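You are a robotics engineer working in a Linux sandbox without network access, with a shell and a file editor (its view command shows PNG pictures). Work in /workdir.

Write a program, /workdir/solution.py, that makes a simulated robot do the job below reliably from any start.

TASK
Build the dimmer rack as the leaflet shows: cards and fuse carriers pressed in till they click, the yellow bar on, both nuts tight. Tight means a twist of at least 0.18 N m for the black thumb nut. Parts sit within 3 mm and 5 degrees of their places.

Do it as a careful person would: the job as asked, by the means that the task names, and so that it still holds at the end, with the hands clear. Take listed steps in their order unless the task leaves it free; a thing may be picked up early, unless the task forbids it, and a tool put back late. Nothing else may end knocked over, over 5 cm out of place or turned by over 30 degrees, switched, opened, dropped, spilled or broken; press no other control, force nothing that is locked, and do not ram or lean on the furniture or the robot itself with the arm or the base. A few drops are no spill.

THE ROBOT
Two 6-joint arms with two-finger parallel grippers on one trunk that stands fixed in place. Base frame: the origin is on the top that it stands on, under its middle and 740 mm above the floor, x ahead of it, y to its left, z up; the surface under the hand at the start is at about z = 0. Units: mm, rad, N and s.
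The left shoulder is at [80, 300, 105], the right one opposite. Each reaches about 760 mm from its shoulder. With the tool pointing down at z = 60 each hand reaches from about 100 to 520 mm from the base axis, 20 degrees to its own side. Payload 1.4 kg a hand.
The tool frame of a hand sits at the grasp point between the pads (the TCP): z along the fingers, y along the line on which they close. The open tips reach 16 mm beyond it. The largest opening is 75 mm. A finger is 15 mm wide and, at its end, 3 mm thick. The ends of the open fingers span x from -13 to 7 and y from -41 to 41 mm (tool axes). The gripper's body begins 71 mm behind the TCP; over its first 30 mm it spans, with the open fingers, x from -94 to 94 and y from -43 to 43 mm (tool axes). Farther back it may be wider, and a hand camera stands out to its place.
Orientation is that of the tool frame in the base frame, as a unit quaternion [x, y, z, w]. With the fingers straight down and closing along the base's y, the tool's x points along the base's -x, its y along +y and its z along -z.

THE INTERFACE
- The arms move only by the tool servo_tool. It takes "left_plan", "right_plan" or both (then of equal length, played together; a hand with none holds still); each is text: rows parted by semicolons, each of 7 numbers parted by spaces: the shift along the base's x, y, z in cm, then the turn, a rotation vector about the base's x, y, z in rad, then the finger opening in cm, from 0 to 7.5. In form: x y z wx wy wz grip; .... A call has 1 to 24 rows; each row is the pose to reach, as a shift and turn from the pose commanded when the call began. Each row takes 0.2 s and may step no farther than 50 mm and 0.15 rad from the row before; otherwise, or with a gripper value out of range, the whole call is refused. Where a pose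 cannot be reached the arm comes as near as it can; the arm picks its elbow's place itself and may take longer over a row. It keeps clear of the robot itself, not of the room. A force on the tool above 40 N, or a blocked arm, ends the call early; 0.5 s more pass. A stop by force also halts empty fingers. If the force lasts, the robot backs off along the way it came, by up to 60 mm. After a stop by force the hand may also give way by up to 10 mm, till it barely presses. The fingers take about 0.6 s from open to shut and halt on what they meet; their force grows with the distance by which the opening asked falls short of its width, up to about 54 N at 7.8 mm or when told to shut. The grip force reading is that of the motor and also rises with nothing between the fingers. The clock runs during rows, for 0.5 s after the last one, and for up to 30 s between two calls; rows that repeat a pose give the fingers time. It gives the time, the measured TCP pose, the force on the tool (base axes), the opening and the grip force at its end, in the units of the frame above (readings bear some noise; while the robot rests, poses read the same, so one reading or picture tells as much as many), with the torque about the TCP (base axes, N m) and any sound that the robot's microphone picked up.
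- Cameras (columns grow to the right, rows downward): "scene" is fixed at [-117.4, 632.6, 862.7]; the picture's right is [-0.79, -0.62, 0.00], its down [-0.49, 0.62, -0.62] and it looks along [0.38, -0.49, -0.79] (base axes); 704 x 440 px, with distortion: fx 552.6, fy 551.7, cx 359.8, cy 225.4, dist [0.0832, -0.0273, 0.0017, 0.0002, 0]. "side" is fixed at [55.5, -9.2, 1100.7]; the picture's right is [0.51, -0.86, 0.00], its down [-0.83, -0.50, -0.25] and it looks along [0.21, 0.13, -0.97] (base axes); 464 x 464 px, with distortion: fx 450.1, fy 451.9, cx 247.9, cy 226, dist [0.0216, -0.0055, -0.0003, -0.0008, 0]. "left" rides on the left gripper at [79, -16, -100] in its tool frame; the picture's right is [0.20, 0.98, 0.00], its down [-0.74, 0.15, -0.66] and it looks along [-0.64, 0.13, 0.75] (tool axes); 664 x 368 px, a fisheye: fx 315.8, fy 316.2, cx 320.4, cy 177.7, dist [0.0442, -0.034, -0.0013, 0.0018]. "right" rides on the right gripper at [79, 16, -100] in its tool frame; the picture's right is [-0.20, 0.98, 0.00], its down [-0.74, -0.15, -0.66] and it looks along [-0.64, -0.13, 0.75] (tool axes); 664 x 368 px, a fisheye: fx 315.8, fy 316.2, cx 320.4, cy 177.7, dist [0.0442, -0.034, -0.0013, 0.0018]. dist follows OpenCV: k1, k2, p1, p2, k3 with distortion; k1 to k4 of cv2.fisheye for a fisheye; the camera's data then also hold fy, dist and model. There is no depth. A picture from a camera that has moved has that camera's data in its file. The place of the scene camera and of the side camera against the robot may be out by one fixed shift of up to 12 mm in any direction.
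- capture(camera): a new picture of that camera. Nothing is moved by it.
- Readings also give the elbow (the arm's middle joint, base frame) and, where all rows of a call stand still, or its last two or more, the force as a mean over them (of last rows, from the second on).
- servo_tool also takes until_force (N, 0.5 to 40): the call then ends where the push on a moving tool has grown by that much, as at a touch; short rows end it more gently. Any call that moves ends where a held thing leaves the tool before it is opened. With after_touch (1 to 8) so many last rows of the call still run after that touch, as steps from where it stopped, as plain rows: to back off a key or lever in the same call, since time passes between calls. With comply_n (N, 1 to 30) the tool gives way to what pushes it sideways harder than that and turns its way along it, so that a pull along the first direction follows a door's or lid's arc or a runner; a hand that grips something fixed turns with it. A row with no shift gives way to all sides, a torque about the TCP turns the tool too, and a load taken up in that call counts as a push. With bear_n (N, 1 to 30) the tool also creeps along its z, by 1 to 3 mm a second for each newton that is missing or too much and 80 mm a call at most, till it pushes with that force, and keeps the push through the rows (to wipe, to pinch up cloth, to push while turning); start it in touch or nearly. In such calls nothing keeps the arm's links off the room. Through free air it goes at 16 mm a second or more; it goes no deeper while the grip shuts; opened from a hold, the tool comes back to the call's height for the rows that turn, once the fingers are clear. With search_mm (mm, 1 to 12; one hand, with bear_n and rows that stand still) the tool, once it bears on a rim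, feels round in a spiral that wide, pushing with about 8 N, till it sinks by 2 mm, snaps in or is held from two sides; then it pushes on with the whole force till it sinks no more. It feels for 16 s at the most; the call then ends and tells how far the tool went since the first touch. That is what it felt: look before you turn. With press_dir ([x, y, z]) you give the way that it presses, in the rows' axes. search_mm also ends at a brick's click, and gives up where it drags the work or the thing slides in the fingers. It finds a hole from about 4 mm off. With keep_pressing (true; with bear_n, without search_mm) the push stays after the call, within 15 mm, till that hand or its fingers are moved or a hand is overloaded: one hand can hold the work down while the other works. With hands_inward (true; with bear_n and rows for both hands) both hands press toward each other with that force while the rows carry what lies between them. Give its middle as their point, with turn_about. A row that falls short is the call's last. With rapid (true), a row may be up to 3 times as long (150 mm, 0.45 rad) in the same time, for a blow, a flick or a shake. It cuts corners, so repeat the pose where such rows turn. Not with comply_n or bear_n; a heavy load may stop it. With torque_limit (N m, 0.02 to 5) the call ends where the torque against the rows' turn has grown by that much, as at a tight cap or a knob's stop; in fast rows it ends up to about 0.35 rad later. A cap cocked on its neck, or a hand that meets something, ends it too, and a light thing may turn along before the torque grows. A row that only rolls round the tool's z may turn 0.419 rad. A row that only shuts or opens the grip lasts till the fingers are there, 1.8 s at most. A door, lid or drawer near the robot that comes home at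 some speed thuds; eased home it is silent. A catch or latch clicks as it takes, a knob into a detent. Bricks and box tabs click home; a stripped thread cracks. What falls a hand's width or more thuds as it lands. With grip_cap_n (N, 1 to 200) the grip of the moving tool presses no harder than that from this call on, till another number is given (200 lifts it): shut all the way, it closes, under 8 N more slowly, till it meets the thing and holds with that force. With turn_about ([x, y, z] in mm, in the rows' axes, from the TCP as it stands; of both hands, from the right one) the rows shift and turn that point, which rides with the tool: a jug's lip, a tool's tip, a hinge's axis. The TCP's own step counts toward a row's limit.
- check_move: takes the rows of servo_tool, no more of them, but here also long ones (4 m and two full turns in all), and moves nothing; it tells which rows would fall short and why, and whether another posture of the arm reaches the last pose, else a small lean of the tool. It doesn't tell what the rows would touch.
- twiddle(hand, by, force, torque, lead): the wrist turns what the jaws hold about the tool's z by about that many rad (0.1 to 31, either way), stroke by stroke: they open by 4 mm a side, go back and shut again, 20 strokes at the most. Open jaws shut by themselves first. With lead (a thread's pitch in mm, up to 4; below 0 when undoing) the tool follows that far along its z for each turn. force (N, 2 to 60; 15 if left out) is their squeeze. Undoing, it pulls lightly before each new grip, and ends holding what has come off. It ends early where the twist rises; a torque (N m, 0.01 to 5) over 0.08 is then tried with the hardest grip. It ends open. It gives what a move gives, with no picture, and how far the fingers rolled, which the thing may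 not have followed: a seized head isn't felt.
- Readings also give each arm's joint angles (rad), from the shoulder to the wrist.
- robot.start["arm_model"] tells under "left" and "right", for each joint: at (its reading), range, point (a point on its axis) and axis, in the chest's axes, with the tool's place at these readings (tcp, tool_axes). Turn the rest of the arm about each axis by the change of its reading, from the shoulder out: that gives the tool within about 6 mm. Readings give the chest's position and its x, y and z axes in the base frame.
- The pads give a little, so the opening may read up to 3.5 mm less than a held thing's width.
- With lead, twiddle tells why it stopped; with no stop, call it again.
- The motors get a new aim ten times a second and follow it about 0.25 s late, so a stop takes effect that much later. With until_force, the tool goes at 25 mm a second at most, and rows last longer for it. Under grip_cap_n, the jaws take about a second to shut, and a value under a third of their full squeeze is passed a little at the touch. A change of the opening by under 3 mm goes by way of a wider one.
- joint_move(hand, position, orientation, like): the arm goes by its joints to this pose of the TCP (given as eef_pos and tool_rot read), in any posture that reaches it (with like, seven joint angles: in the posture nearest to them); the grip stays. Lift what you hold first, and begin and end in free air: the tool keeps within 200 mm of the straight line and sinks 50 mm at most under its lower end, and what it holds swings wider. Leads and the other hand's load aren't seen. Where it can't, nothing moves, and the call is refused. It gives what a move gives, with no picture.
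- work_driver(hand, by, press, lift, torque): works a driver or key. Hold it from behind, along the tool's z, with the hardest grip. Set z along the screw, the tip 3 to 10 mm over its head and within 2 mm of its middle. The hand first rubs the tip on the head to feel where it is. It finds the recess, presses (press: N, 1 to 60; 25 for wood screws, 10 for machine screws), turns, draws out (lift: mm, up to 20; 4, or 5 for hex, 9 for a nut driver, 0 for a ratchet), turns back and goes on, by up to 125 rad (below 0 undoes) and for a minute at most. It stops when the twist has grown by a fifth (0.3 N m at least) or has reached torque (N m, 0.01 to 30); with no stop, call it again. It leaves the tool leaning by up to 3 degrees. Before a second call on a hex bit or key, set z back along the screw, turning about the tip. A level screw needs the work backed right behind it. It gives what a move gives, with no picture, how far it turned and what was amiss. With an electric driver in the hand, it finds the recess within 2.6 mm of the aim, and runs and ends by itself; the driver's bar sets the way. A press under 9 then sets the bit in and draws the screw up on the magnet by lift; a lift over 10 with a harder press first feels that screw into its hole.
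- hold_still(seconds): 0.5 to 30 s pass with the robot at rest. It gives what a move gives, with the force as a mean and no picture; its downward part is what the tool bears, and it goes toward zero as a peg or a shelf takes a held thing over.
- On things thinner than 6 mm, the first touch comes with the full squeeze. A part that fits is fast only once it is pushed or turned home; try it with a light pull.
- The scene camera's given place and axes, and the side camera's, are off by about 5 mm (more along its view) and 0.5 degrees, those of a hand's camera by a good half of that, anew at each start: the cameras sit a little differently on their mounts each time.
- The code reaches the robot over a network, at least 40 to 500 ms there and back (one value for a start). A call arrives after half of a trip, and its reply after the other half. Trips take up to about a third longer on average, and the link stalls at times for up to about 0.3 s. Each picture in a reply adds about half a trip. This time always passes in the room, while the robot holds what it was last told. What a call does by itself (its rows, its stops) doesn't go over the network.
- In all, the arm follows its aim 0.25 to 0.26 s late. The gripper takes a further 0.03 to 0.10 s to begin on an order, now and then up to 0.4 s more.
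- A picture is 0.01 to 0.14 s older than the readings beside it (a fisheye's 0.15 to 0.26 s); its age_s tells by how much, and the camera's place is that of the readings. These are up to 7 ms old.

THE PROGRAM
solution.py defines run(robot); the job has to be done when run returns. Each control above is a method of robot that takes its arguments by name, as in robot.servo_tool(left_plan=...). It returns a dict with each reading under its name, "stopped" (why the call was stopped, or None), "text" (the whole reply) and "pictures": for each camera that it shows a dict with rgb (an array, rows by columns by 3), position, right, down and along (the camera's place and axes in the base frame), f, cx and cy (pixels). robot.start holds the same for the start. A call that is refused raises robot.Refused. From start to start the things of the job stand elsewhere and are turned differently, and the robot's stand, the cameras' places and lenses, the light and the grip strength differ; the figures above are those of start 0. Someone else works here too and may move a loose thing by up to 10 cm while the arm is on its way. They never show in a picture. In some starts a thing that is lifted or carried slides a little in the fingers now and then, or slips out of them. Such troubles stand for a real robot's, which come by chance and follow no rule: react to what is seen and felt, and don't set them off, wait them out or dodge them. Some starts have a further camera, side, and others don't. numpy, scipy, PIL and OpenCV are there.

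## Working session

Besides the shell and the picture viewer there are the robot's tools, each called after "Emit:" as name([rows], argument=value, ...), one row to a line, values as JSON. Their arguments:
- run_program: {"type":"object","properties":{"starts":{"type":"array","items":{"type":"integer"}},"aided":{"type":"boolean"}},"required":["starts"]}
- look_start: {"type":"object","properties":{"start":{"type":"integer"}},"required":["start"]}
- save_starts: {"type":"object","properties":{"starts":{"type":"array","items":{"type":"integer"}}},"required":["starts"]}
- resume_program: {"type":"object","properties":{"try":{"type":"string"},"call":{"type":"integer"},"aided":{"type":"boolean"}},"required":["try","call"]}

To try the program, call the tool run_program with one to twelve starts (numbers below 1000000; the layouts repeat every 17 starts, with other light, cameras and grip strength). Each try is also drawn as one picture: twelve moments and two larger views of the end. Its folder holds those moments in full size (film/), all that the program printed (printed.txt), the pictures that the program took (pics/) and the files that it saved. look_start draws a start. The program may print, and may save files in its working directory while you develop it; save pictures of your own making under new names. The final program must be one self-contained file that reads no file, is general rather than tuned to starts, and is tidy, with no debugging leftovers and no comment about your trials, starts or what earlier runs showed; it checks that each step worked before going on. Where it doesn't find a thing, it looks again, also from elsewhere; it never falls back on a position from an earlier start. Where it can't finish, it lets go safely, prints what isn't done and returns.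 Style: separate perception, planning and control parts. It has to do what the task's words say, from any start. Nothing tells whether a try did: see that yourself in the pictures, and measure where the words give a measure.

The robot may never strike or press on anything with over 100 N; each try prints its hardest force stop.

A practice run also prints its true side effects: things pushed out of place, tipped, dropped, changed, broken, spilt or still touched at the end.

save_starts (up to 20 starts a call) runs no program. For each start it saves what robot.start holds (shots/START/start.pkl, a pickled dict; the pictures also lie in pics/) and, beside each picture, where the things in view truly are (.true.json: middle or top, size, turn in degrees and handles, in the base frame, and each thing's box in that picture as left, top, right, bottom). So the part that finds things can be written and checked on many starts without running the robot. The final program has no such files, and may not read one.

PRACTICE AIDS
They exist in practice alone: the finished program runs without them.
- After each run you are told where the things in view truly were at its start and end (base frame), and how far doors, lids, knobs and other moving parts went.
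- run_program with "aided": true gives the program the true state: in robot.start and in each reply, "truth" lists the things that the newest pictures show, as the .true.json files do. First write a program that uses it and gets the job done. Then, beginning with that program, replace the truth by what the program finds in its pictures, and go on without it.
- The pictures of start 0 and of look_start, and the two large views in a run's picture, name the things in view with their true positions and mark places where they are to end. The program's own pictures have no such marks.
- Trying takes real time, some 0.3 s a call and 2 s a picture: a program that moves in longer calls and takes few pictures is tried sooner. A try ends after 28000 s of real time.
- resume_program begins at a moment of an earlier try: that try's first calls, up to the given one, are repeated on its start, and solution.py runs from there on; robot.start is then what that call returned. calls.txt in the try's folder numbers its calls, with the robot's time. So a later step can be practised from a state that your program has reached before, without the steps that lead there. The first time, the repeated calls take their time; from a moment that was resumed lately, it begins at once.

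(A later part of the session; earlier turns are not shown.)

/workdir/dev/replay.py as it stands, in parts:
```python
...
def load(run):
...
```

Emit:
run_program(starts=[1700,1705,1707,1708,1716,1714,1713,1715,1701,1703,1710,1706], aided=true)

```text
start 1700: the program ran to its end; ended at 1613 s after 653 calls; force stops 0; side effects: none; picture: runs/025_start1700/film.png
truly, at the start (base frame, mm): locking bar middle [255.0, 367.0, 23.0], turned -90.0 degrees; power card middle [370.0, 364.0, 60.0], turned -90.0 degrees; triac card middle [365.0, 481.0, 20.0], turned 151.0 degrees; control card middle [348.0, -69.0, 36.0], turned -154.0 degrees; triac card middle [231.0, -231.0, 28.0], turned 7.0 degrees; triac card middle [414.0, 314.0, 43.0], turned 90.0 degrees; fuse carrier middle [179.0, 76.0, 20.0], turned 116.0 degrees; fuse carrier middle [158.0, -37.0, 20.0], turned 29.0 degrees; fuse carrier middle [232.0, -84.0, 16.0], turned 90.0 degrees; black thumb nut middle [252.0, -341.0, 8.0], turned -17.0 degrees; black thumb nut middle [470.0, 109.0, 16.0], turned 91.0 degrees; dimmer rack case middle [325.0, 115.0, 66.0], turned -90.0 degrees; rack kitting board middle [375.0, 115.0, 22.0], turned -90.0 degrees; leaflet middle [660.0, 159.0, 133.0], turned -96.0 degrees
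truly, at the end (base frame, mm): locking bar middle [307.0, 116.0, 108.0], turned -90.0 degrees; power card middle [350.0, 175.0, 72.0], turned -90.0 degrees; triac card middle [351.0, 85.0, 72.0], turned -90.0 degrees; control card middle [350.0, 115.0, 72.0], turned -90.0 degrees; triac card middle [350.0, 145.0, 72.0], turned -90.0 degrees; triac card middle [350.0, 55.0, 72.0], turned -90.0 degrees; fuse carrier middle [263.0, 165.0, 51.0], turned 93.0 degrees; fuse carrier middle [263.0, 115.0, 50.0], turned 24.0 degrees; fuse carrier middle [263.0, 65.0, 50.0], turned -48.0 degrees; black thumb nut middle [307.0, 11.0, 121.0], turned 88.0 degrees; black thumb nut middle [307.0, 219.0, 121.0], turned 57.0 degrees; dimmer rack case middle [325.0, 115.0, 66.0], turned -90.0 degrees
The rack is built.
calls 653 views 155 cpu 112 real 2813

start 1705: the program ran to its end; ended at 1728 s after 729 calls; force stops 0; side effects: none; picture: runs/025_start1705/film.png
truly, at the start (base frame, mm): locking bar middle [255.0, 367.0, 23.0], turned -90.0 degrees; power card middle [377.0, 400.0, 35.0], turned -99.0 degrees; triac card middle [344.0, 473.0, 20.0], turned -82.0 degrees; control card middle [419.0, -65.0, 44.0], turned -100.0 degrees; triac card middle [175.0, -78.0, 15.0], turned 46.0 degrees; triac card middle [370.0, 304.0, 60.0], turned -90.0 degrees; fuse carrier middle [214.0, 71.0, 20.0], turned -80.0 degrees; fuse carrier middle [195.0, -277.0, 20.0], turned -143.0 degrees; fuse carrier middle [352.0, -33.0, 16.0], turned -132.0 degrees; black thumb nut middle [437.0, -190.0, 16.0], turned -26.0 degrees; black thumb nut middle [376.0, -214.0, 16.0], turned -10.0 degrees; dimmer rack case middle [325.0, 115.0, 66.0], turned -90.0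 degrees; rack kitting board middle [375.0, 115.0, 22.0], turned -90.0 degrees; leaflet middle [661.0, 44.0, 133.0], turned -86.0 degrees
truly, at the end (base frame, mm): locking bar middle [306.0, 115.0, 108.0], turned -90.0 degrees; power card middle [350.0, 175.0, 72.0], turned -90.0 degrees; triac card middle [350.0, 55.0, 72.0], turned -90.0 degrees; control card middle [350.0, 115.0, 72.0], turned -90.0 degrees; triac card middle [350.0, 85.0, 72.0], turned -90.0 degrees; triac card middle [350.0, 145.0, 72.0], turned -90.0 degrees; fuse carrier middle [263.0, 165.0, 50.0], turned -41.0 degrees; fuse carrier middle [263.0, 115.0, 50.0], turned -151.0 degrees; fuse carrier middle [262.0, 65.0, 50.0], turned -22.0 degrees; black thumb nut middle [306.0, 11.0, 121.0], turned 39.0 degrees; black thumb nut middle [307.0, 219.0, 121.0], turned 57.0 degrees; dimmer rack case middle [325.0, 115.0, 66.0], turned -90.0 degrees
The rack is built.
calls 729 views 178 cpu 149 real 3063

start 1707: the program ran to its end; ended at 1500 s after 713 calls; force stops 0; side effects: none; picture: runs/025_start1707/film.png
truly, at the start (base frame, mm): locking bar middle [255.0, 367.0, 23.0], turned -89.0 degrees; power card middle [224.0, 210.0, 25.0], turned -5.0 degrees; triac card middle [370.0, 424.0, 60.0], turned -90.0 degrees; control card middle [441.0, -203.0, 16.0], turned -93.0 degrees; triac card middle [173.0, -58.0, 15.0], turned -21.0 degrees; triac card middle [498.0, 114.0, 19.0], turned 91.0 degrees; fuse carrier middle [320.0, -171.0, 28.0], turned 17.0 degrees; fuse carrier middle [461.0, -75.0, 28.0], turned -77.0 degrees; fuse carrier middle [375.0, -250.0, 28.0], turned -112.0 degrees; black thumb nut middle [320.0, -229.0, 16.0], turned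 -55.0 degrees; black thumb nut middle [314.0, -47.0, 16.0], turned 68.0 degrees; dimmer rack case middle [325.0, 115.0, 66.0], turned -90.0 degrees; rack kitting board middle [375.0, 115.0, 22.0], turned -90.0 degrees; leaflet middle [641.0, 69.0, 133.0], turned -90.0 degrees
truly, at the end (base frame, mm): locking bar middle [307.0, 116.0, 108.0], turned -90.0 degrees; power card middle [350.0, 175.0, 72.0], turned -90.0 degrees; triac card middle [350.0, 145.0, 72.0], turned -90.0 degrees; control card middle [350.0, 115.0, 72.0], turned -90.0 degrees; triac card middle [350.0, 85.0, 72.0], turned -90.0 degrees; triac card middle [350.0, 55.0, 72.0], turned -90.0 degrees; fuse carrier middle [263.0, 115.0, 50.0], turned 20.0 degrees; fuse carrier middle [263.0, 65.0, 50.0], turned -47.0 degrees; fuse carrier middle [263.0, 165.0, 50.0], turned -67.0 degrees; black thumb nut middle [307.0, 11.0, 121.0], turned 26.0 degrees; black thumb nut middle [307.0, 219.0, 121.0], turned 72.0 degrees; dimmer rack case middle [325.0, 115.0, 66.0], turned -90.0 degrees
The rack is built.
calls 713 views 162 cpu 118 real 2782

start 1708: the program ran to its end; ended at 1779 s after 720 calls; force stops 0; side effects: none; picture: runs/025_start1708/film.png
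truly, at the start (base frame, mm): locking bar middle [205.0, 367.0, 23.0], turned -90.0 degrees; power card middle [385.0, 304.0, 58.0], turned 126.0 degrees; triac card middle [267.0, 493.0, 19.0], turned -65.0 degrees; control card middle [139.0, -147.0, 14.0], turned 6.0 degrees; triac card middle [447.0, 26.0, 16.0], turned 169.0 degrees; triac card middle [164.0, 449.0, 28.0], turned -10.0 degrees; fuse carrier middle [253.0, -298.0, 20.0], turned 83.0 degrees; fuse carrier middle [149.0, -46.0, 8.0], turned -96.0 degrees; fuse carrier middle [203.0, -136.0, 29.0], turned -148.0 degrees; black thumb nut middle [104.0, 12.0, 8.0], turned -100.0 degrees; black thumb nut middle [96.0, -45.0, 8.0], turned -146.0 degrees; dimmer rack case middle [275.0, 115.0, 66.0], turned -90.0 degrees; rack kitting board middle [325.0, 115.0, 22.0], turned -90.0 degrees; leaflet middle [625.0, 155.0, 133.0], turned -90.0 degrees
truly, at the end (base frame, mm): locking bar middle [255.0, 116.0, 108.0], turned -90.0 degrees; power card middle [300.0, 175.0, 72.0], turned -90.0 degrees; triac card middle [300.0, 85.0, 72.0], turned -90.0 degrees; control card middle [300.0, 115.0, 72.0], turned -90.0 degrees; triac card middle [300.0, 145.0, 72.0], turned -90.0 degrees; triac card middle [300.0, 55.0, 72.0], turned -90.0 degrees; fuse carrier middle [212.0, 165.0, 50.0], turned 179.0 degrees; fuse carrier middle [212.0, 65.0, 51.0], turned -104.0 degrees; fuse carrier middle [212.0, 115.0, 50.0], turned 167.0 degrees; black thumb nut middle [256.0, 11.0, 121.0], turned -167.0 degrees; black thumb nut middle [256.0, 219.0, 121.0], turned 137.0 degrees; dimmer rack case middle [274.0, 115.0, 66.0], turned -90.0 degrees
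The rack is built.
calls 720 views 174 cpu 139 real 2963

start 1716: the program ran to its end; ended at 1427 s after 684 calls; force stops 0; side effects: none; picture: runs/025_start1716/film.png
truly, at the start (base frame, mm): locking bar middle [255.0, 317.0, 23.0], turned -90.0 degrees; power card middle [370.0, 314.0, 60.0], turned -90.0 degrees; triac card middle [416.0, 405.0, 37.0], turned -91.0 degrees; control card middle [384.0, -77.0, 56.0], turned -90.0 degrees; triac card middle [398.0, -203.0, 36.0], turned -158.0 degrees; triac card middle [422.0, 255.0, 48.0], turned 167.0 degrees; fuse carrier middle [242.0, -128.0, 28.0], turned -74.0 degrees; fuse carrier middle [207.0, -232.0, 20.0], turned -172.0 degrees; fuse carrier middle [199.0, -67.0, 20.0], turned -86.0 degrees; black thumb nut middle [346.0, -292.0, 16.0], turned -99.0 degrees; black thumb nut middle [225.0, -327.0, 9.0], turned -152.0 degrees; dimmer rack case middle [325.0, 65.0, 66.0], turned -90.0 degrees; rack kitting board middle [375.0, 65.0, 22.0], turned -90.0 degrees; leaflet middle [652.0, 21.0, 133.0], turned -90.0 degrees
truly, at the end (base frame, mm): locking bar middle [307.0, 66.0, 108.0], turned -90.0 degrees; power card middle [350.0, 125.0, 72.0], turned -90.0 degrees; triac card middle [350.0, 35.0, 72.0], turned -90.0 degrees; control card middle [350.0, 65.0, 72.0], turned -90.0 degrees; triac card middle [350.0, 95.0, 72.0], turned -90.0 degrees; triac card middle [350.0, 5.0, 72.0], turned -90.0 degrees; fuse carrier middle [262.0, 66.0, 50.0], turned -45.0 degrees; fuse carrier middle [262.0, 16.0, 50.0], turned -93.0 degrees; fuse carrier middle [262.0, 116.0, 50.0], turned -105.0 degrees; black thumb nut middle [307.0, 169.0, 121.0], turned 11.0 degrees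; black thumb nut middle [306.0, -39.0, 121.0], turned -9.0 degrees
The rack is built.
calls 684 views 154 cpu 112 real 2640

start 1714: the program ran to its end; ended at 1529 s after 683 calls; force stops 0; side effects: none; picture: runs/025_start1714/film.png
truly, at the start (base frame, mm): locking bar middle [205.0, 217.0, 23.0], turned -90.0 degrees; power card middle [302.0, 285.0, 34.0], turned -168.0 degrees; triac card middle [107.0, 190.0, 61.0], turned -136.0 degrees; control card middle [415.0, -320.0, 16.0], turned -16.0 degrees; triac card middle [320.0, -226.0, 60.0], turned -90.0 degrees; triac card middle [452.0, -7.0, 19.0], turned 95.0 degrees; fuse carrier middle [114.0, -74.0, 20.0], turned 43.0 degrees; fuse carrier middle [315.0, -343.0, 28.0], turned -21.0 degrees; fuse carrier middle [126.0, -212.0, 20.0], turned 148.0 degrees; black thumb nut middle [164.0, -343.0, 11.0], turned -42.0 degrees; black thumb nut middle [179.0, -215.0, 16.0], turned -143.0 degrees; dimmer rack case middle [275.0, -35.0, 66.0], turned -90.0 degrees; rack kitting board middle [325.0, -35.0, 22.0], turned -90.0 degrees; leaflet middle [609.0, -54.0, 133.0], turned -86.0 degrees; scrap tray middle [195.0, 645.0, 13.0], turned -92.0 degrees; red thumb nut middle [325.0, 722.0, 83.0], turned -90.0 degrees
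truly, at the end (base frame, mm): locking bar middle [257.0, -34.0, 108.0], turned -90.0 degrees; power card middle [301.0, 25.0, 72.0], turned -90.0 degrees; triac card middle [300.0, -65.0, 72.0], turned -90.0 degrees; control card middle [300.0, -35.0, 73.0], turned -90.0 degrees; triac card middle [300.0, -5.0, 72.0], turned -90.0 degrees; triac card middle [300.0, -95.0, 72.0], turned -90.0 degrees; fuse carrier middle [213.0, 16.0, 50.0], turned 44.0 degrees; fuse carrier middle [213.0, -34.0, 51.0], turned 66.0 degrees; fuse carrier middle [212.0, -84.0, 50.0], turned -134.0 degrees; black thumb nut middle [256.0, -139.0, 121.0], turned 175.0 degrees; black thumb nut middle [257.0, 69.0, 121.0], turned -179.0 degrees
The rack is built.
calls 683 views 162 cpu 111 real 2751

start 1713: the program ran to its end; ended at 1461 s after 695 calls; force stops 0; side effects: none; picture: runs/025_start1713/film.png
truly, at the start (base frame, mm): locking bar middle [255.0, 167.0, 23.0], turned -90.0 degrees; power card middle [354.0, 119.0, 34.0], turned -11.0 degrees; triac card middle [358.0, 294.0, 11.0], turned -109.0 degrees; control card middle [369.0, -382.0, 16.0], turned -127.0 degrees; triac card middle [370.0, -276.0, 60.0], turned -90.0 degrees; triac card middle [169.0, -13.0, 12.0], turned -93.0 degrees; fuse carrier middle [168.0, -465.0, 20.0], turned 32.0 degrees; fuse carrier middle [271.0, -467.0, 11.0], turned -20.0 degrees; fuse carrier middle [207.0, -227.0, 20.0], turned -123.0 degrees; black thumb nut middle [114.0, -214.0, 8.0], turned 6.0 degrees; black thumb nut middle [237.0, -409.0, 16.0], turned 174.0 degrees; dimmer rack case middle [325.0, -85.0, 66.0], turned -90.0 degrees; rack kitting board middle [375.0, -85.0, 22.0], turned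 -90.0 degrees; leaflet middle [654.0, -128.0, 133.0], turned -92.0 degrees; scrap tray middle [245.0, 595.0, 13.0], turned -92.0 degrees; red thumb nut middle [375.0, 672.0, 83.0], turned -90.0 degrees
truly, at the end (base frame, mm): locking bar middle [306.0, -86.0, 108.0], turned -90.0 degrees; power card middle [350.0, -25.0, 72.0], turned -90.0 degrees; triac card middle [350.0, -145.0, 73.0], turned -90.0 degrees; control card middle [350.0, -85.0, 72.0], turned -90.0 degrees; triac card middle [350.0, -55.0, 72.0], turned -90.0 degrees; triac card middle [350.0, -115.0, 72.0], turned -90.0 degrees; fuse carrier middle [263.0, -35.0, 50.0], turned -171.0 degrees; fuse carrier middle [262.0, -135.0, 50.0], turned 122.0 degrees; fuse carrier middle [263.0, -85.0, 50.0], turned -71.0 degrees; black thumb nut middle [307.0, 19.0, 121.0], turned -102.0 degrees; black thumb nut middle [306.0, -189.0, 121.0], turned -150.0 degrees; dimmer rack case middle [325.0, -85.0, 66.0], turned -90.0 degrees
The rack is built.
calls 695 views 160 cpu 116 real 2751

start 1715: the program ran to its end; ended at 1568 s after 735 calls; force stops 0; side effects: none; picture: runs/025_start1715/film.png
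truly, at the start (base frame, mm): locking bar middle [255.0, 267.0, 23.0], turned -90.0 degrees; power card middle [456.0, 211.0, 42.0], turned -153.0 degrees; triac card middle [450.0, 259.0, 43.0], turned 44.0 degrees; control card middle [449.0, -212.0, 37.0], turned 169.0 degrees; triac card middle [317.0, -471.0, 12.0], turned -67.0 degrees; triac card middle [412.0, 379.0, 27.0], turned -91.0 degrees; fuse carrier middle [230.0, -209.0, 28.0], turned -18.0 degrees; fuse carrier middle [174.0, -296.0, 20.0], turned -114.0 degrees; fuse carrier middle [178.0, -119.0, 20.0], turned -30.0 degrees; black thumb nut middle [465.0, -47.0, 16.0], turned 71.0 degrees; black thumb nut middle [384.0, -328.0, 16.0], turned -141.0 degrees; dimmer rack case middle [325.0, 15.0, 66.0], turned -90.0 degrees; rack kitting board middle [375.0, 15.0, 22.0], turned -90.0 degrees; leaflet middle [669.0, -93.0, 133.0], turned -87.0 degrees; scrap tray middle [245.0, 695.0, 13.0], turned -92.0 degrees
truly, at the end (base frame, mm): locking bar middle [306.0, 16.0, 108.0], turned -90.0 degrees; power card middle [350.0, 75.0, 72.0], turned -90.0 degrees; triac card middle [350.0, 45.0, 72.0], turned -90.0 degrees; control card middle [350.0, 15.0, 72.0], turned -90.0 degrees; triac card middle [350.0, -45.0, 72.0], turned -90.0 degrees; triac card middle [350.0, -15.0, 72.0], turned -90.0 degrees; fuse carrier middle [262.0, 15.0, 50.0], turned 14.0 degrees; fuse carrier middle [262.0, -35.0, 50.0], turned 82.0 degrees; fuse carrier middle [263.0, 65.0, 50.0], turned -37.0 degrees; black thumb nut middle [306.0, -89.0, 121.0], turned 58.0 degrees; black thumb nut middle [307.0, 119.0, 121.0], turned -79.0 degrees
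The rack is built.
calls 735 views 168 cpu 120 real 2795

start 1701: the program ran to its end; ended at 1496 s after 675 calls; force stops 0; side effects: none; picture: runs/025_start1701/film.png
truly, at the start (base frame, mm): locking bar middle [255.0, 67.0, 23.0], turned -90.0 degrees; power card middle [461.0, -130.0, 20.0], turned -157.0 degrees; triac card middle [306.0, 122.0, 52.0], turned 104.0 degrees; control card middle [441.0, -430.0, 58.0], turned 81.0 degrees; triac card middle [189.0, -405.0, 16.0], turned 29.0 degrees; triac card middle [210.0, -143.0, 30.0], turned -9.0 degrees; fuse carrier middle [209.0, -357.0, 8.0], turned 21.0 degrees; fuse carrier middle [288.0, -583.0, 20.0], turned 171.0 degrees; fuse carrier middle [211.0, -570.0, 20.0], turned 124.0 degrees; black thumb nut middle [270.0, -630.0, 8.0], turned 45.0 degrees; black thumb nut middle [316.0, -487.0, 16.0], turned -99.0 degrees; scrap tray middle [245.0, 495.0, 13.0], turned -92.0 degrees; red thumb nut middle [375.0, 572.0, 83.0], turned -90.0 degrees; clamp bar middle [375.0, 670.0, 70.0], turned -90.0 degrees; burnt module middle [375.0, 670.0, 59.0], turned -90.0 degrees; heater controller block middle [375.0, 670.0, 43.0], turned -90.0 degrees
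truly, at the end (base frame, mm): locking bar middle [306.0, -185.0, 108.0], turned -90.0 degrees; power card middle [350.0, -125.0, 72.0], turned -90.0 degrees; triac card middle [350.0, -215.0, 72.0], turned -90.0 degrees; control card middle [350.0, -185.0, 72.0], turned -90.0 degrees; triac card middle [350.0, -245.0, 72.0], turned -90.0 degrees; triac card middle [350.0, -155.0, 72.0], turned -90.0 degrees; fuse carrier middle [262.0, -234.0, 50.0], turned -164.0 degrees; fuse carrier middle [262.0, -184.0, 50.0], turned -139.0 degrees; fuse carrier middle [262.0, -134.0, 50.0], turned -94.0 degrees; black thumb nut middle [306.0, -81.0, 121.0], turned 169.0 degrees; black thumb nut middle [306.0, -289.0, 121.0], turned -179.0 degrees; dimmer rack case middle [324.0, -185.0, 66.0], turned -90.0 degrees; rack kitting board middle [375.0, -185.0, 22.0], turned -90.0 degrees; red thumb nut middle [375.0, 572.0, 83.0], turned -90.0 degrees; scrap tray middle [245.0, 495.0, 13.0], turned -92.0 degrees
The rack is built.
calls 675 views 150 cpu 103 real 2717

start 1703: the program ran to its end; ended at 1755 s after 683 calls; force stops 0; side effects: none; picture: runs/025_start1703/film.png
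truly, at the start (base frame, mm): locking bar middle [255.0, 318.0, 23.0], turned -89.0 degrees; power card middle [198.0, 279.0, 24.0], turned 134.0 degrees; triac card middle [412.0, 428.0, 30.0], turned -90.0 degrees; control card middle [162.0, -250.0, 9.0], turned -178.0 degrees; triac card middle [456.0, -98.0, 38.0], turned -80.0 degrees; triac card middle [208.0, 182.0, 25.0], turned -31.0 degrees; fuse carrier middle [221.0, -346.0, 20.0], turned 154.0 degrees; fuse carrier middle [282.0, -173.0, 28.0], turned 132.0 degrees; fuse carrier middle [333.0, -256.0, 28.0], turned -136.0 degrees; black thumb nut middle [400.0, -275.0, 16.0], turned -163.0 degrees; black thumb nut middle [441.0, -9.0, 16.0], turned 58.0 degrees; dimmer rack case middle [325.0, 65.0, 66.0], turned -90.0 degrees; rack kitting board middle [375.0, 65.0, 22.0], turned -90.0 degrees; leaflet middle [656.0, 150.0, 133.0], turned -93.0 degrees
truly, at the end (base frame, mm): locking bar middle [306.0, 64.0, 108.0], turned -90.0 degrees; power card middle [350.0, 125.0, 72.0], turned -90.0 degrees; triac card middle [350.0, 5.0, 72.0], turned -90.0 degrees; control card middle [350.0, 65.0, 72.0], turned -90.0 degrees; triac card middle [350.0, 95.0, 72.0], turned -90.0 degrees; triac card middle [350.0, 35.0, 72.0], turned -90.0 degrees; fuse carrier middle [262.0, 15.0, 50.0], turned -83.0 degrees; fuse carrier middle [262.0, 65.0, 50.0], turned 177.0 degrees; fuse carrier middle [263.0, 115.0, 50.0], turned -92.0 degrees; black thumb nut middle [306.0, -39.0, 121.0], turned -164.0 degrees; black thumb nut middle [307.0, 169.0, 121.0], turned 72.0 degrees
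The rack is built.
calls 683 views 160 cpu 133 real 2985

start 1710: the program ran to its end; ended at 1287 s after 574 calls; force stops 0; side effects: none; picture: runs/025_start1710/film.png
truly, at the start (base frame, mm): locking bar middle [258.0, 268.0, 23.0], turned -88.0 degrees; power card middle [210.0, 183.0, 19.0], turned 12.0 degrees; triac card middle [446.0, 421.0, 17.0], turned -127.0 degrees; control card middle [197.0, -286.0, 25.0], turned -1.0 degrees; triac card middle [192.0, -110.0, 20.0], turned 63.0 degrees; triac card middle [497.0, 113.0, 20.0], turned 7.0 degrees; fuse carrier middle [228.0, -407.0, 20.0], turned 110.0 degrees; fuse carrier middle [447.0, -172.0, 28.0], turned 128.0 degrees; black thumb nut middle [172.0, 17.0, 8.0], turned 145.0 degrees; black thumb nut middle [299.0, -228.0, 16.0], turned 110.0 degrees; dimmer rack case middle [325.0, 15.0, 66.0], turned -90.0 degrees; rack kitting board middle [375.0, 15.0, 22.0], turned -90.0 degrees; leaflet middle [644.0, 29.0, 133.0], turned -90.0 degrees; scrap tray middle [245.0, 695.0, 13.0], turned -92.0 degrees
truly, at the end (base frame, mm): locking bar middle [257.0, 268.0, 23.0], turned -88.0 degrees; power card middle [345.0, 74.0, 75.0], turned -90.0 degrees; triac card middle [345.0, -16.0, 75.0], turned -90.0 degrees; control card middle [345.0, 15.0, 75.0], turned -90.0 degrees; triac card middle [345.0, 44.0, 75.0], turned -90.0 degrees; triac card middle [345.0, -46.0, 75.0], turned -90.0 degrees; fuse carrier middle [256.0, 64.0, 57.0], turned -145.0 degrees; fuse carrier middle [189.0, -82.0, 8.0], turned -63.0 degrees; fuse carrier middle [256.0, 14.0, 57.0], turned -159.0 degrees; black thumb nut middle [172.0, 17.0, 8.0], turned 145.0 degrees; black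 thumb nut middle [299.0, -228.0, 16.0], turned 110.0 degrees
Not done: fuse carrier 3, the bar, nut 1, nut 2
calls 574 views 195 cpu 197 real 2098

start 1706: the program ran to its end; ended at 1790 s after 832 calls; force stops 1, the hardest at 40 N; side effects: none; picture: runs/025_start1706/film.png
truly, at the start (base frame, mm): locking bar middle [255.0, 267.0, 23.0], turned -90.0 degrees; power card middle [512.0, 242.0, 22.0], turned 173.0 degrees; triac card middle [356.0, 319.0, 47.0], turned 117.0 degrees; control card middle [129.0, -75.0, 9.0], turned -122.0 degrees; triac card middle [274.0, -180.0, 58.0], turned -74.0 degrees; triac card middle [438.0, 342.0, 38.0], turned -153.0 degrees; fuse carrier middle [310.0, -260.0, 28.0], turned 104.0 degrees; fuse carrier middle [171.0, -239.0, 20.0], turned -4.0 degrees; fuse carrier middle [439.0, -124.0, 28.0], turned 177.0 degrees; black thumb nut middle [218.0, -242.0, 11.0], turned 179.0 degrees; black thumb nut middle [307.0, -372.0, 11.0], turned -168.0 degrees; dimmer rack case middle [325.0, 15.0, 66.0], turned -90.0 degrees; rack kitting board middle [375.0, 15.0, 22.0], turned -90.0 degrees; leaflet middle [654.0, 33.0, 133.0], turned -94.0 degrees; scrap tray middle [245.0, 695.0, 13.0], turned -92.0 degrees
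truly, at the end (base frame, mm): locking bar middle [306.0, 16.0, 108.0], turned -90.0 degrees; power card middle [350.0, 75.0, 72.0], turned -90.0 degrees; triac card middle [350.0, -45.0, 72.0], turned -90.0 degrees; control card middle [350.0, 15.0, 72.0], turned -90.0 degrees; triac card middle [350.0, 45.0, 72.0], turned -90.0 degrees; triac card middle [350.0, -15.0, 72.0], turned -90.0 degrees; fuse carrier middle [262.0, 65.0, 50.0], turned 106.0 degrees; fuse carrier middle [262.0, 15.0, 50.0], turned 77.0 degrees; fuse carrier middle [262.0, -35.0, 50.0], turned -89.0 degrees; black thumb nut middle [306.0, -89.0, 121.0], turned 161.0 degrees; black thumb nut middle [306.0, 119.0, 121.0], turned -63.0 degrees
The rack is built.
calls 832 views 205 cpu 156 real 3087
```

```bash
cd /workdir; grep -c TROUBLE runs/025_*/dev.txt | tr '\n' ' '; echo; grep -n "TROUBLE\|route\|confirm" runs/025_start1710/dev.txt | cut -c1-150 | sed -n 20,75p
```

```text
runs/025_start1700/dev.txt:0 runs/025_start1701/dev.txt:0 runs/025_start1703/dev.txt:1 runs/025_start1705/dev.txt:3 runs/025_start1706/dev.txt:7 runs/025_start1707/dev.txt:0 runs/025_start1708/dev.txt:1 runs/025_start1710/dev.txt:27 runs/025_start1713/dev.txt:0 runs/025_start1714/dev.txt:2 runs/025_start1715/dev.txt:0 runs/025_start1716/dev.txt:1 
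407:[1024 c252 v78 cpu89]   route triac card [ 71.23 376.68  20.45] pick left pass the triac card in slot 4 cost 4.4 w2@[46. 10. 79.] z[-0.3 -1.   0. 
431:[1052 c265 v80 cpu90]   route triac card [ 71.2  376.37  55.03] held left pass the triac card in slot 4 cost 2.7 w2@[46. 10. 79.] z[-0.3 -1.  -0. 
456:[1087 c281 v83 cpu90]   route triac card [-16.1   70.66 242.07] held right fit the triac card in slot 4 cost 0.5 w11@[10. -0. 90.] z[ 0.5  0.  -0.
492:[1165 c303 v91 cpu92]       confirm the triac card in slot 4 True (np.float64(0.613068930111225), np.float64(0.4359182874236325)) True ('triac', [
494:[1166 c303 v91 cpu92]   route triac card [121.76  97.96  19.62] pick left pass the triac card in slot 5 cost 4.4 w2@[46. 10. 79.] z[-0.3 -1.   0. 
512:[1184 c312 v93 cpu93]   route triac card [121.11  97.34  49.77] held left pass the triac card in slot 5 cost 2.6 w2@[48. 10. 79.] z[-0.3 -1.  -0. 
532:[1216 c325 v96 cpu94]   route triac card [-38.78  77.25 222.16] held right fit the triac card in slot 5 cost 0.4 w11@[10. -0. 91.] z[ 0.5  0.  -0.
562:[1289 c344 v102 cpu95]       confirm the triac card in slot 5 True (np.float64(0.3053803004649363), np.float64(0.3702039476970782)) True ('triac',
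564:[1291 c344 v102 cpu98]   route fuse carrier [-147.61 -421.23   20.35] pick right fit fuse carrier 1 cost 1.0 w16@[ 1.  0. 33.] z[-0.3  0.  -1. ] x
581:[1309 c352 v104 cpu99]   route fuse carrier [-147.49 -422.65   57.37] held right fit fuse carrier 1 cost 0.4 w16@[-1.  1. 32.] z[ 0.2 -0.1 -1. ] x
619:[1406 c376 v112 cpu101]       confirm fuse carrier 1 True (np.float64(0.5936547429189738), np.float64(0.5632517011164566)) True ('fuse ', [263.0, 
621:[1408 c376 v112 cpu103]   route fuse carrier [  72.31 -187.04   28.44] pick right fit fuse carrier 2 cost 1.0 w16@[ 1.  0. 33.] z[-0.3  0.  -1. ] 
646:[1436 c389 v114 cpu105]   route fuse carrier [  71.81 -187.86   63.08] held right fit fuse carrier 2 cost 0.4 w16@[-1.  0. 33.] z[ 0.3 -0.1 -1. ] 
677:[1538 c410 v120 cpu108]       confirm fuse carrier 2 True (np.float64(0.9736611740055852), np.float64(0.18511438051864104)) True ('fuse ', [263.0,
679:[1541 c410 v120 cpu109] TROUBLE no fuse carrier can be taken up 
688:[1563 c416 v123 cpu113] TROUBLE no fuse carrier can be taken up 
697:[1583 c422 v126 cpu117] TROUBLE no fuse carrier can be taken up 
707:[1609 c429 v129 cpu121] TROUBLE no fuse carrier can be taken up 
716:[1629 c435 v132 cpu124] TROUBLE no fuse carrier can be taken up 
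725:[1651 c441 v135 cpu128] TROUBLE no fuse carrier can be taken up 
734:[1677 c447 v138 cpu132] TROUBLE no fuse carrier can be taken up 
744:[1701 c454 v141 cpu136] TROUBLE no fuse carrier can be taken up 
755:[1729 c462 v144 cpu139] TROUBLE no fuse carrier can be taken up 
766:[1758 c470 v147 cpu143] TROUBLE no fuse carrier can be taken up 
775:[1779 c476 v150 cpu146] TROUBLE no fuse carrier can be taken up 
784:[1799 c482 v153 cpu149] TROUBLE no fuse carrier can be taken up 
793:[1820 c488 v156 cpu153] TROUBLE no fuse carrier can be taken up 
803:[1841 c494 v159 cpu156] TROUBLE no fuse carrier can be taken up 
812:[1860 c500 v162 cpu160] TROUBLE no fuse carrier can be taken up 
821:[1878 c506 v165 cpu162] TROUBLE no fuse carrier can be taken up 
831:[1903 c513 v168 cpu166] TROUBLE no fuse carrier can be taken up 
841:[1925 c520 v171 cpu169] TROUBLE no fuse carrier can be taken up 
851:[1947 c527 v174 cpu173] TROUBLE no fuse carrier can be taken up 
861:[1964 c533 v177 cpu177] TROUBLE no fuse carrier can be taken up 
871:[1987 c540 v180 cpu181] TROUBLE no fuse carrier can be taken up 
881:[2010 c547 v183 cpu184] TROUBLE no fuse carrier can be taken up 
890:[2031 c553 v186 cpu188] TROUBLE no fuse carrier can be taken up 
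900:[2054 c560 v189 cpu192] TROUBLE no fuse carrier can be taken up 
909:[2073 c566 v192 cpu196] TROUBLE no fuse carrier can be taken up 
```

View /workdir/runs/025_start1710/film.png

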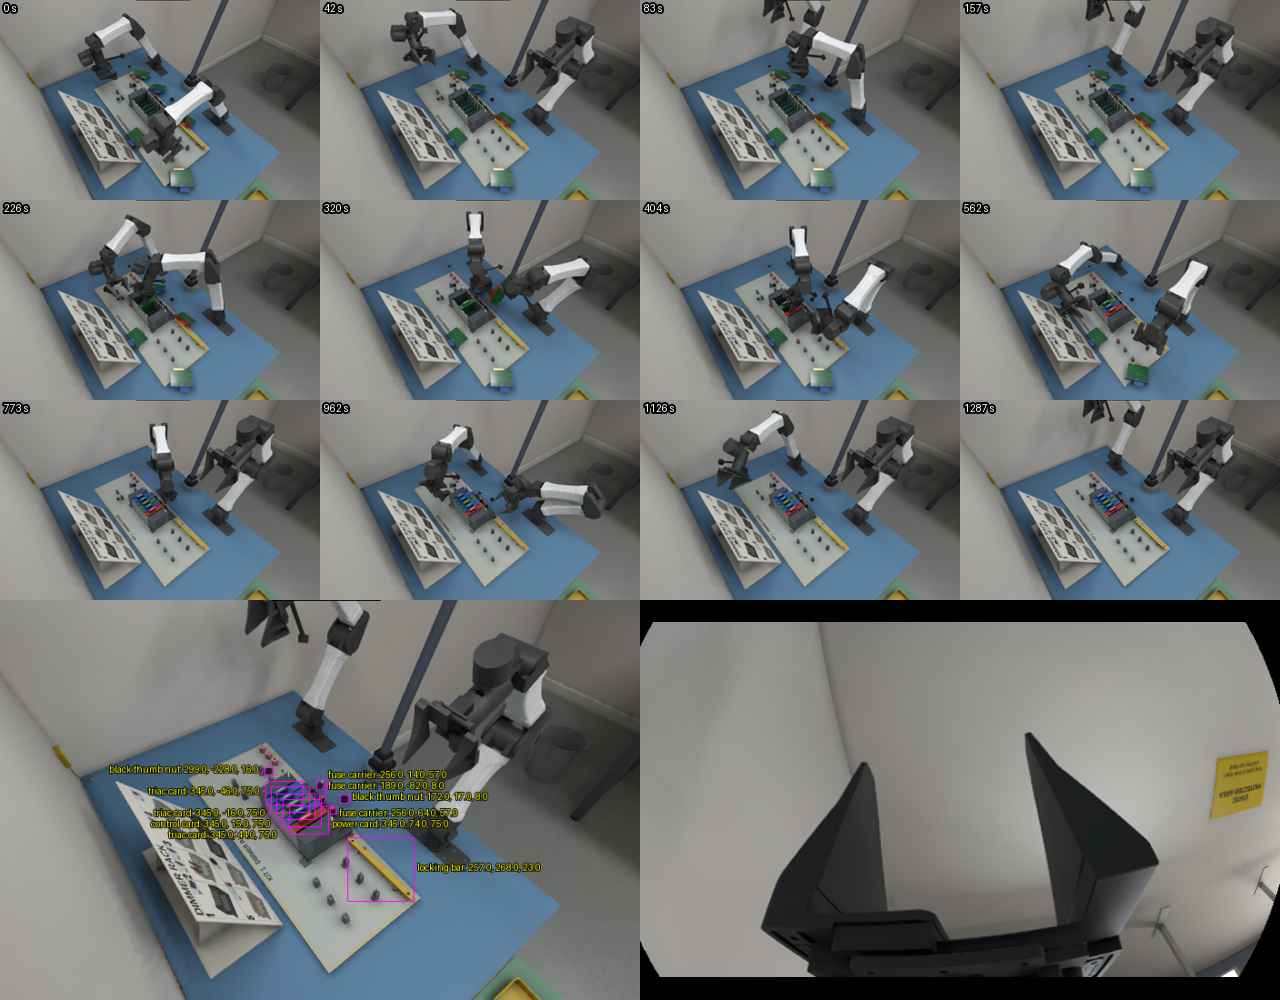

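```bash
cd /workdir && grep -n "found\|TROUBLE" runs/025_start1710/dev.txt | cut -c1-170 | head -18; sed -n '646,697p' runs/025_start1710/dev.txt | cut -c1-210
```

```text
44:[364 c49 v18 cpu55]    found power card [-164.79  168.44   19.4 ] tilt 68 gain 2.40 share 0.94
45:[364 c49 v18 cpu55]    found control card [-177.64 -301.05   25.03] tilt 79 gain 2.35 share 0.88
46:[364 c49 v18 cpu55]    found triac card [-183.2  -125.     20.12] tilt 76 gain 2.39 share 0.90
47:[364 c49 v18 cpu55]    found triac card [ 70.73 405.82  16.91] tilt 98 gain 2.28 share 0.91
48:[364 c49 v18 cpu55]    found bar [-117.45  253.35   23.05] tilt 1 gain 2.30 share 0.88
49:[364 c49 v18 cpu55]    found triac card [121.76  97.96  19.62] tilt 87 gain 2.29 share 0.84
50:[364 c49 v18 cpu55]    found nut [-203.63    2.26    8.22] tilt 1 gain 1.95 share 0.96
51:[364 c49 v18 cpu55]    found nut [ -75.73 -243.57   15.57] tilt 5 gain 2.24 share 0.86
52:[364 c49 v18 cpu55]    found fuse carrier [  72.31 -187.04   28.44] tilt 1 gain 1.24 share 0.87
53:[364 c49 v18 cpu55]    found fuse carrier [-147.61 -421.23   20.35] tilt 5 gain 1.29 share 0.91
54:[364 c49 v18 cpu55]    found fuse carrier [ 208.71 -147.62   42.67] tilt 130 gain 0.84 share 0.72
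190:[620 c125 v38 cpu66] TROUBLE the power card has slid in the fingers 
388:[979 c237 v71 cpu84] TROUBLE the triac card has slipped out 
405:[1022 c252 v78 cpu87]    found triac card [ 71.23 376.68  20.45] tilt 93 gain 2.32 share 0.87
679:[1541 c410 v120 cpu109] TROUBLE no fuse carrier can be taken up 
688:[1563 c416 v123 cpu113] TROUBLE no fuse carrier can be taken up 
697:[1583 c422 v126 cpu117] TROUBLE no fuse carrier can be taken up 
707:[1609 c429 v129 cpu121] TROUBLE no fuse carrier can be taken up 
[1436 c389 v114 cpu105]   route fuse carrier [  71.81 -187.86   63.08] held right fit fuse carrier 2 cost 0.4 w16@[-1.  0. 33.] z[ 0.3 -0.1 -1. ] x[-0.9  0.2 -0.3] False [-112.76   -3.58   72.42]
[1444 c390 v114 cpu105]     servo_tool right {'right_plan': 24} t 839.3 F [-0.2, 0.9, 1.1] Mz 0.04 gap 14.4 60.2  
[1446 c391 v114 cpu105]     servo_tool right {'right_plan': 2} t 840.4 F [0.6, 0.87, 0.09] Mz -0.03 gap 14.4 59.6  
[1455 c392 v114 cpu106]     servo_tool left {'left_plan': 24} t 846.9 F [0.2, -0.4, 0.0] Mz 0.0 gap 74.6 0.0  
[1458 c393 v114 cpu106]     servo_tool left {'left_plan': 7} t 848.9 F [0.28, 0.24, -0.65] Mz -0.01 gap 74.6 0.1  
[1462 c394 v115 cpu106]       look left share 0.89 off [-1.32 -0.71 -0.84 -0.33  0.53 -0.17]
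[1464 c395 v116 cpu106]       look right share 0.81 off [-0.15  0.27 -0.11  0.23  0.07 -0.01]
[1464 c395 v116 cpu106]       locate fuse carrier gain 1.27 share 0.76 cells 489 by [-0.09  0.49  1.18 -1.06 -1.51  0.04]
[1470 c396 v116 cpu106]     servo_tool right {'right_plan': 11} t 852.6 F [-0.9, -1.1, -0.1] Mz 0.01 gap 14.4 59.6  
[1470 c396 v116 cpu106]          centre [-0.88 -0.3  -1.7 ] [-0.11  0.3   0.38]
[1473 c397 v117 cpu106]       look right share 0.81 off [-0.19  0.5  -0.54  0.23  0.06  0.01]
[1476 c398 v118 cpu107]       look left share 0.88 off [-1.24 -0.52 -0.88 -0.3   0.48 -0.13]
[1476 c398 v118 cpu107]       locate fuse carrier gain 0.92 share 0.78 cells 479 by [-0.25  0.11  0.35 -0.18 -0.08 -0.02]
[1476 c398 v118 cpu107]       hover [-0.49  0.69 -1.38  0.15  0.06  0.3 ]
[1488 c399 v118 cpu107]     servo_tool right {'right_plan': 24} t 858.8 F [0.1, 0.7, 0.9] Mz -0.01 gap 14.4 59.7  
[1491 c400 v118 cpu107]     servo_tool right {'right_plan': 5} t 860.5 F [0.1, 1.3, 1.8] Mz 0.0 gap 14.4 59.9  
[1491 c400 v118 cpu107]       entered (np.float64(0.6012209378708097), np.float64(13.880494025959791)) rim 22.0 F [0.1 1.3 1.8] ('fuse ', [263.0, 15.0, 64.0], -160.0, 1)
[1495 c401 v118 cpu107]     servo_tool right {'right_plan': 3, 'until_force': 10} t 861.7 F [-0.9, -1.3, -1.0] Mz 0.04 gap 14.4 59.7  
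[1507 c402 v118 cpu107]     servo_tool right {'right_plan': 24} t 867.2 F [-0.6, 0.8, 1.5] Mz 0.02 gap 14.4 60.0  
[1507 c402 v118 cpu107]       rests (np.float64(0.7879949207271288), np.float64(9.995398042288201)) F [-0.6  0.8  1.5] ('fuse ', [263.0, 15.0, 60.0], -160.0, 1)
[1512 c403 v118 cpu107]     servo_tool right {'right_plan': 7} t 869.3 F [-0.29, 0.14, 4.54] Mz 0.03 gap 14.4 59.7  
[1512 c403 v118 cpu107]       pressed 7.0 (0, np.float64(77.69275851271712)) F [-0.29  0.14  4.54] ('fuse ', [263.0, 15.0, 57.0], -160.0, 1)
[1517 c404 v118 cpu107]     servo_tool right {'right_plan': 7} t 871.3 F [0.07, 1.52, 6.15] Mz 0.0 gap 14.4 60.1  {'heard': 'snap'}
[1517 c404 v118 cpu107]       pressed 12.0 (0, np.float64(70.70340256766109)) F [0.07 1.52 6.15] ('fuse ', [263.0, 15.0, 50.0], -159.0, 1)
[1522 c405 v118 cpu107]     servo_tool right {'right_plan': 7} t 873.4 F [-0.09, 0.97, 4.38] Mz -0.01 gap 14.4 59.8  
[1526 c406 v118 cpu107]     servo_tool right {'right_plan': 6} t 875.3 F [-0.46, 0.08, -0.29] Mz -0.02 gap 14.4 60.0  
[1528 c407 v118 cpu107]     servo_tool right {'right_plan': 2} t 876.5 F [-0.65, -0.28, -0.13] Mz 0.01 gap 22.4 0.0  
[1533 c408 v118 cpu107]     servo_tool right {'right_plan': 5} t 878.2 F [-0.2, -0.1, -0.2] Mz 0.06 gap 22.4 0.0  
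[1535 c409 v119 cpu107]       look right share 0.77 off [ 0.53  0.02  0.16  0.16  0.14 -0.02]
[1538 c410 v120 cpu107]       look left share 0.90 off [-1.18 -0.43 -0.5  -0.3   0.45 -0.09]
[1538 c410 v120 cpu107]       locate fuse carrier gain 0.58 share 0.60 cells 491 by [-0.81  0.08  0.19  0.17 -0.48  0.04]
[1538 c410 v120 cpu108]       confirm fuse carrier 2 True (np.float64(0.9736611740055852), np.float64(0.18511438051864104)) True ('fuse ', [263.0, 15.0, 50.0], -159.0, 1)
[1538 c410 v120 cpu108] CHECKPOINT fuse carrier 3
[1541 c410 v120 cpu109] TROUBLE no fuse carrier can be taken up 
[1546 c411 v120 cpu110]     servo_tool right {'right_plan': 10} t 884.2 F [0.15, -0.79, -0.26] Mz -0.04 gap 75.0 0.0  
[1548 c412 v121 cpu110]       look right share 0.94 off [ 0.5  -0.01  0.45 -0.08 -0.27  0.19]
[1551 c413 v121 cpu110]     servo_tool right {'right_plan': 17} t 888.8 F [1.22, 0.63, 0.43] Mz 0.02 gap 75.0 0.0  
[1553 c414 v122 cpu110]       look right share 0.81 off [-0.23 -1.04 -0.13 -0.08  0.11 -0.15]
[1558 c415 v122 cpu110]     servo_tool right {'right_plan': 23} t 894.5 F [-1.41, -0.26, -0.79] Mz 0.01 gap 75.0 0.1  
[1560 c416 v123 cpu110]       look right share 0.85 off [-1.4   0.26  0.4   0.07  0.1   0.04]
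[1561 c416 v123 cpu110]       locate fuse carrier gain 1.13 share 0.71 cells 240 by [-0.65  1.63 -0.39  1.17  4.15 -0.24]
[1561 c416 v123 cpu111] CHECKPOINT fuse carrier 3
[1563 c416 v123 cpu113] TROUBLE no fuse carrier can be taken up 
[1568 c417 v123 cpu113]     servo_tool right {'right_plan': 6} t 899.8 F [-0.84, -0.56, -0.33] Mz 0.04 gap 75.0 0.1  
[1570 c418 v124 cpu113]       look right share 0.87 off [-0.67  0.48  1.24  0.12 -0.04  0.1 ]
[1573 c419 v124 cpu114]     servo_tool right {'right_plan': 8} t 902.6 F [1.99, -0.44, 0.8] Mz -0.02 gap 75.0 0.1  
[1574 c420 v125 cpu114]       look right share 0.95 off [-0.15 -0.06  0.28  0.05 -0.09 -0.04]
[1577 c421 v125 cpu114]     servo_tool right {'right_plan': 9} t 905.5 F [0.37, -0.33, -0.07] Mz 0.04 gap 75.0 0.0  
[1580 c422 v126 cpu114]       look right share 0.90 off [-0.07  0.16  0.   -0.04 -0.07  0.06]
[1580 c422 v126 cpu114]       locate fuse carrier gain 1.20 share 0.66 cells 239 by [-0.69  0.26  0.01  2.52  0.13  0.17]
[1580 c422 v126 cpu115] CHECKPOINT fuse carrier 3
[1583 c422 v126 cpu117] TROUBLE no fuse carrier can be taken up 
```

```bash
cd /workdir && cat > tmp/track.py <<'E'
import pickle,sys,numpy as np
D=pickle.load(open(f'/workdir/runs/{sys.argv[1]}/dev.pkl','rb'))
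word=sys.argv[2];last={}
for n,c in enumerate(D['calls']):
    t=c[2].get('truth') if isinstance(c[2],dict) else None
    if not t: continue
    now=[(x['name'][:12],[round(v) for v in x['centre']],round(x['yaw']),round(x['tilt'])) for x in t if word in x['name']]
    for x in now:
        if str(x) not in last: print(n,c[0],x); last[str(x)]=1
E
python3 tmp/track.py 025_start1710 "case"; python3 tmp/track.py 025_start1710 "power" | tail -12;  python3 tmp/track.py 025_start1710 "fuse" | head -8
```

```text
0 servo_tool ('dimmer rack ', [325, 15, 66], -90, 0)
410 servo_tool ('dimmer rack ', [319, 14, 69], -90, 3)
153 servo_tool ('power card', [351, 76, 145], -89, 1)
156 servo_tool ('power card', [350, 74, 144], -90, 1)
158 capture ('power card', [350, 74, 145], -90, 1)
159 servo_tool ('power card', [351, 75, 146], -90, 1)
162 servo_tool ('power card', [351, 75, 128], -90, 0)
163 servo_tool ('power card', [351, 75, 84], -90, 0)
164 servo_tool ('power card', [351, 75, 79], -90, 0)
165 servo_tool ('power card', [350, 75, 79], -90, 0)
166 servo_tool ('power card', [351, 75, 76], -90, 0)
167 servo_tool ('power card', [351, 75, 72], -90, 0)
169 servo_tool ('power card', [350, 75, 72], -90, 0)
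410 servo_tool ('power card', [345, 74, 75], -90, 3)
0 servo_tool ('fuse carrier', [228, -407, 20], 110, 0)
0 servo_tool ('fuse carrier', [447, -172, 28], 128, 0)
4 capture ('fuse carrier', [189, -83, 8], -63, 88)
97 capture ('fuse carrier', [189, -83, 8], -63, 89)
164 servo_tool ('fuse carrier', [189, -82, 8], -64, 89)
181 servo_tool ('fuse carrier', [189, -82, 8], -63, 90)
349 servo_tool ('fuse carrier', [228, -407, 20], 110, 1)
350 servo_tool ('fuse carrier', [228, -407, 58], 110, 1)
```

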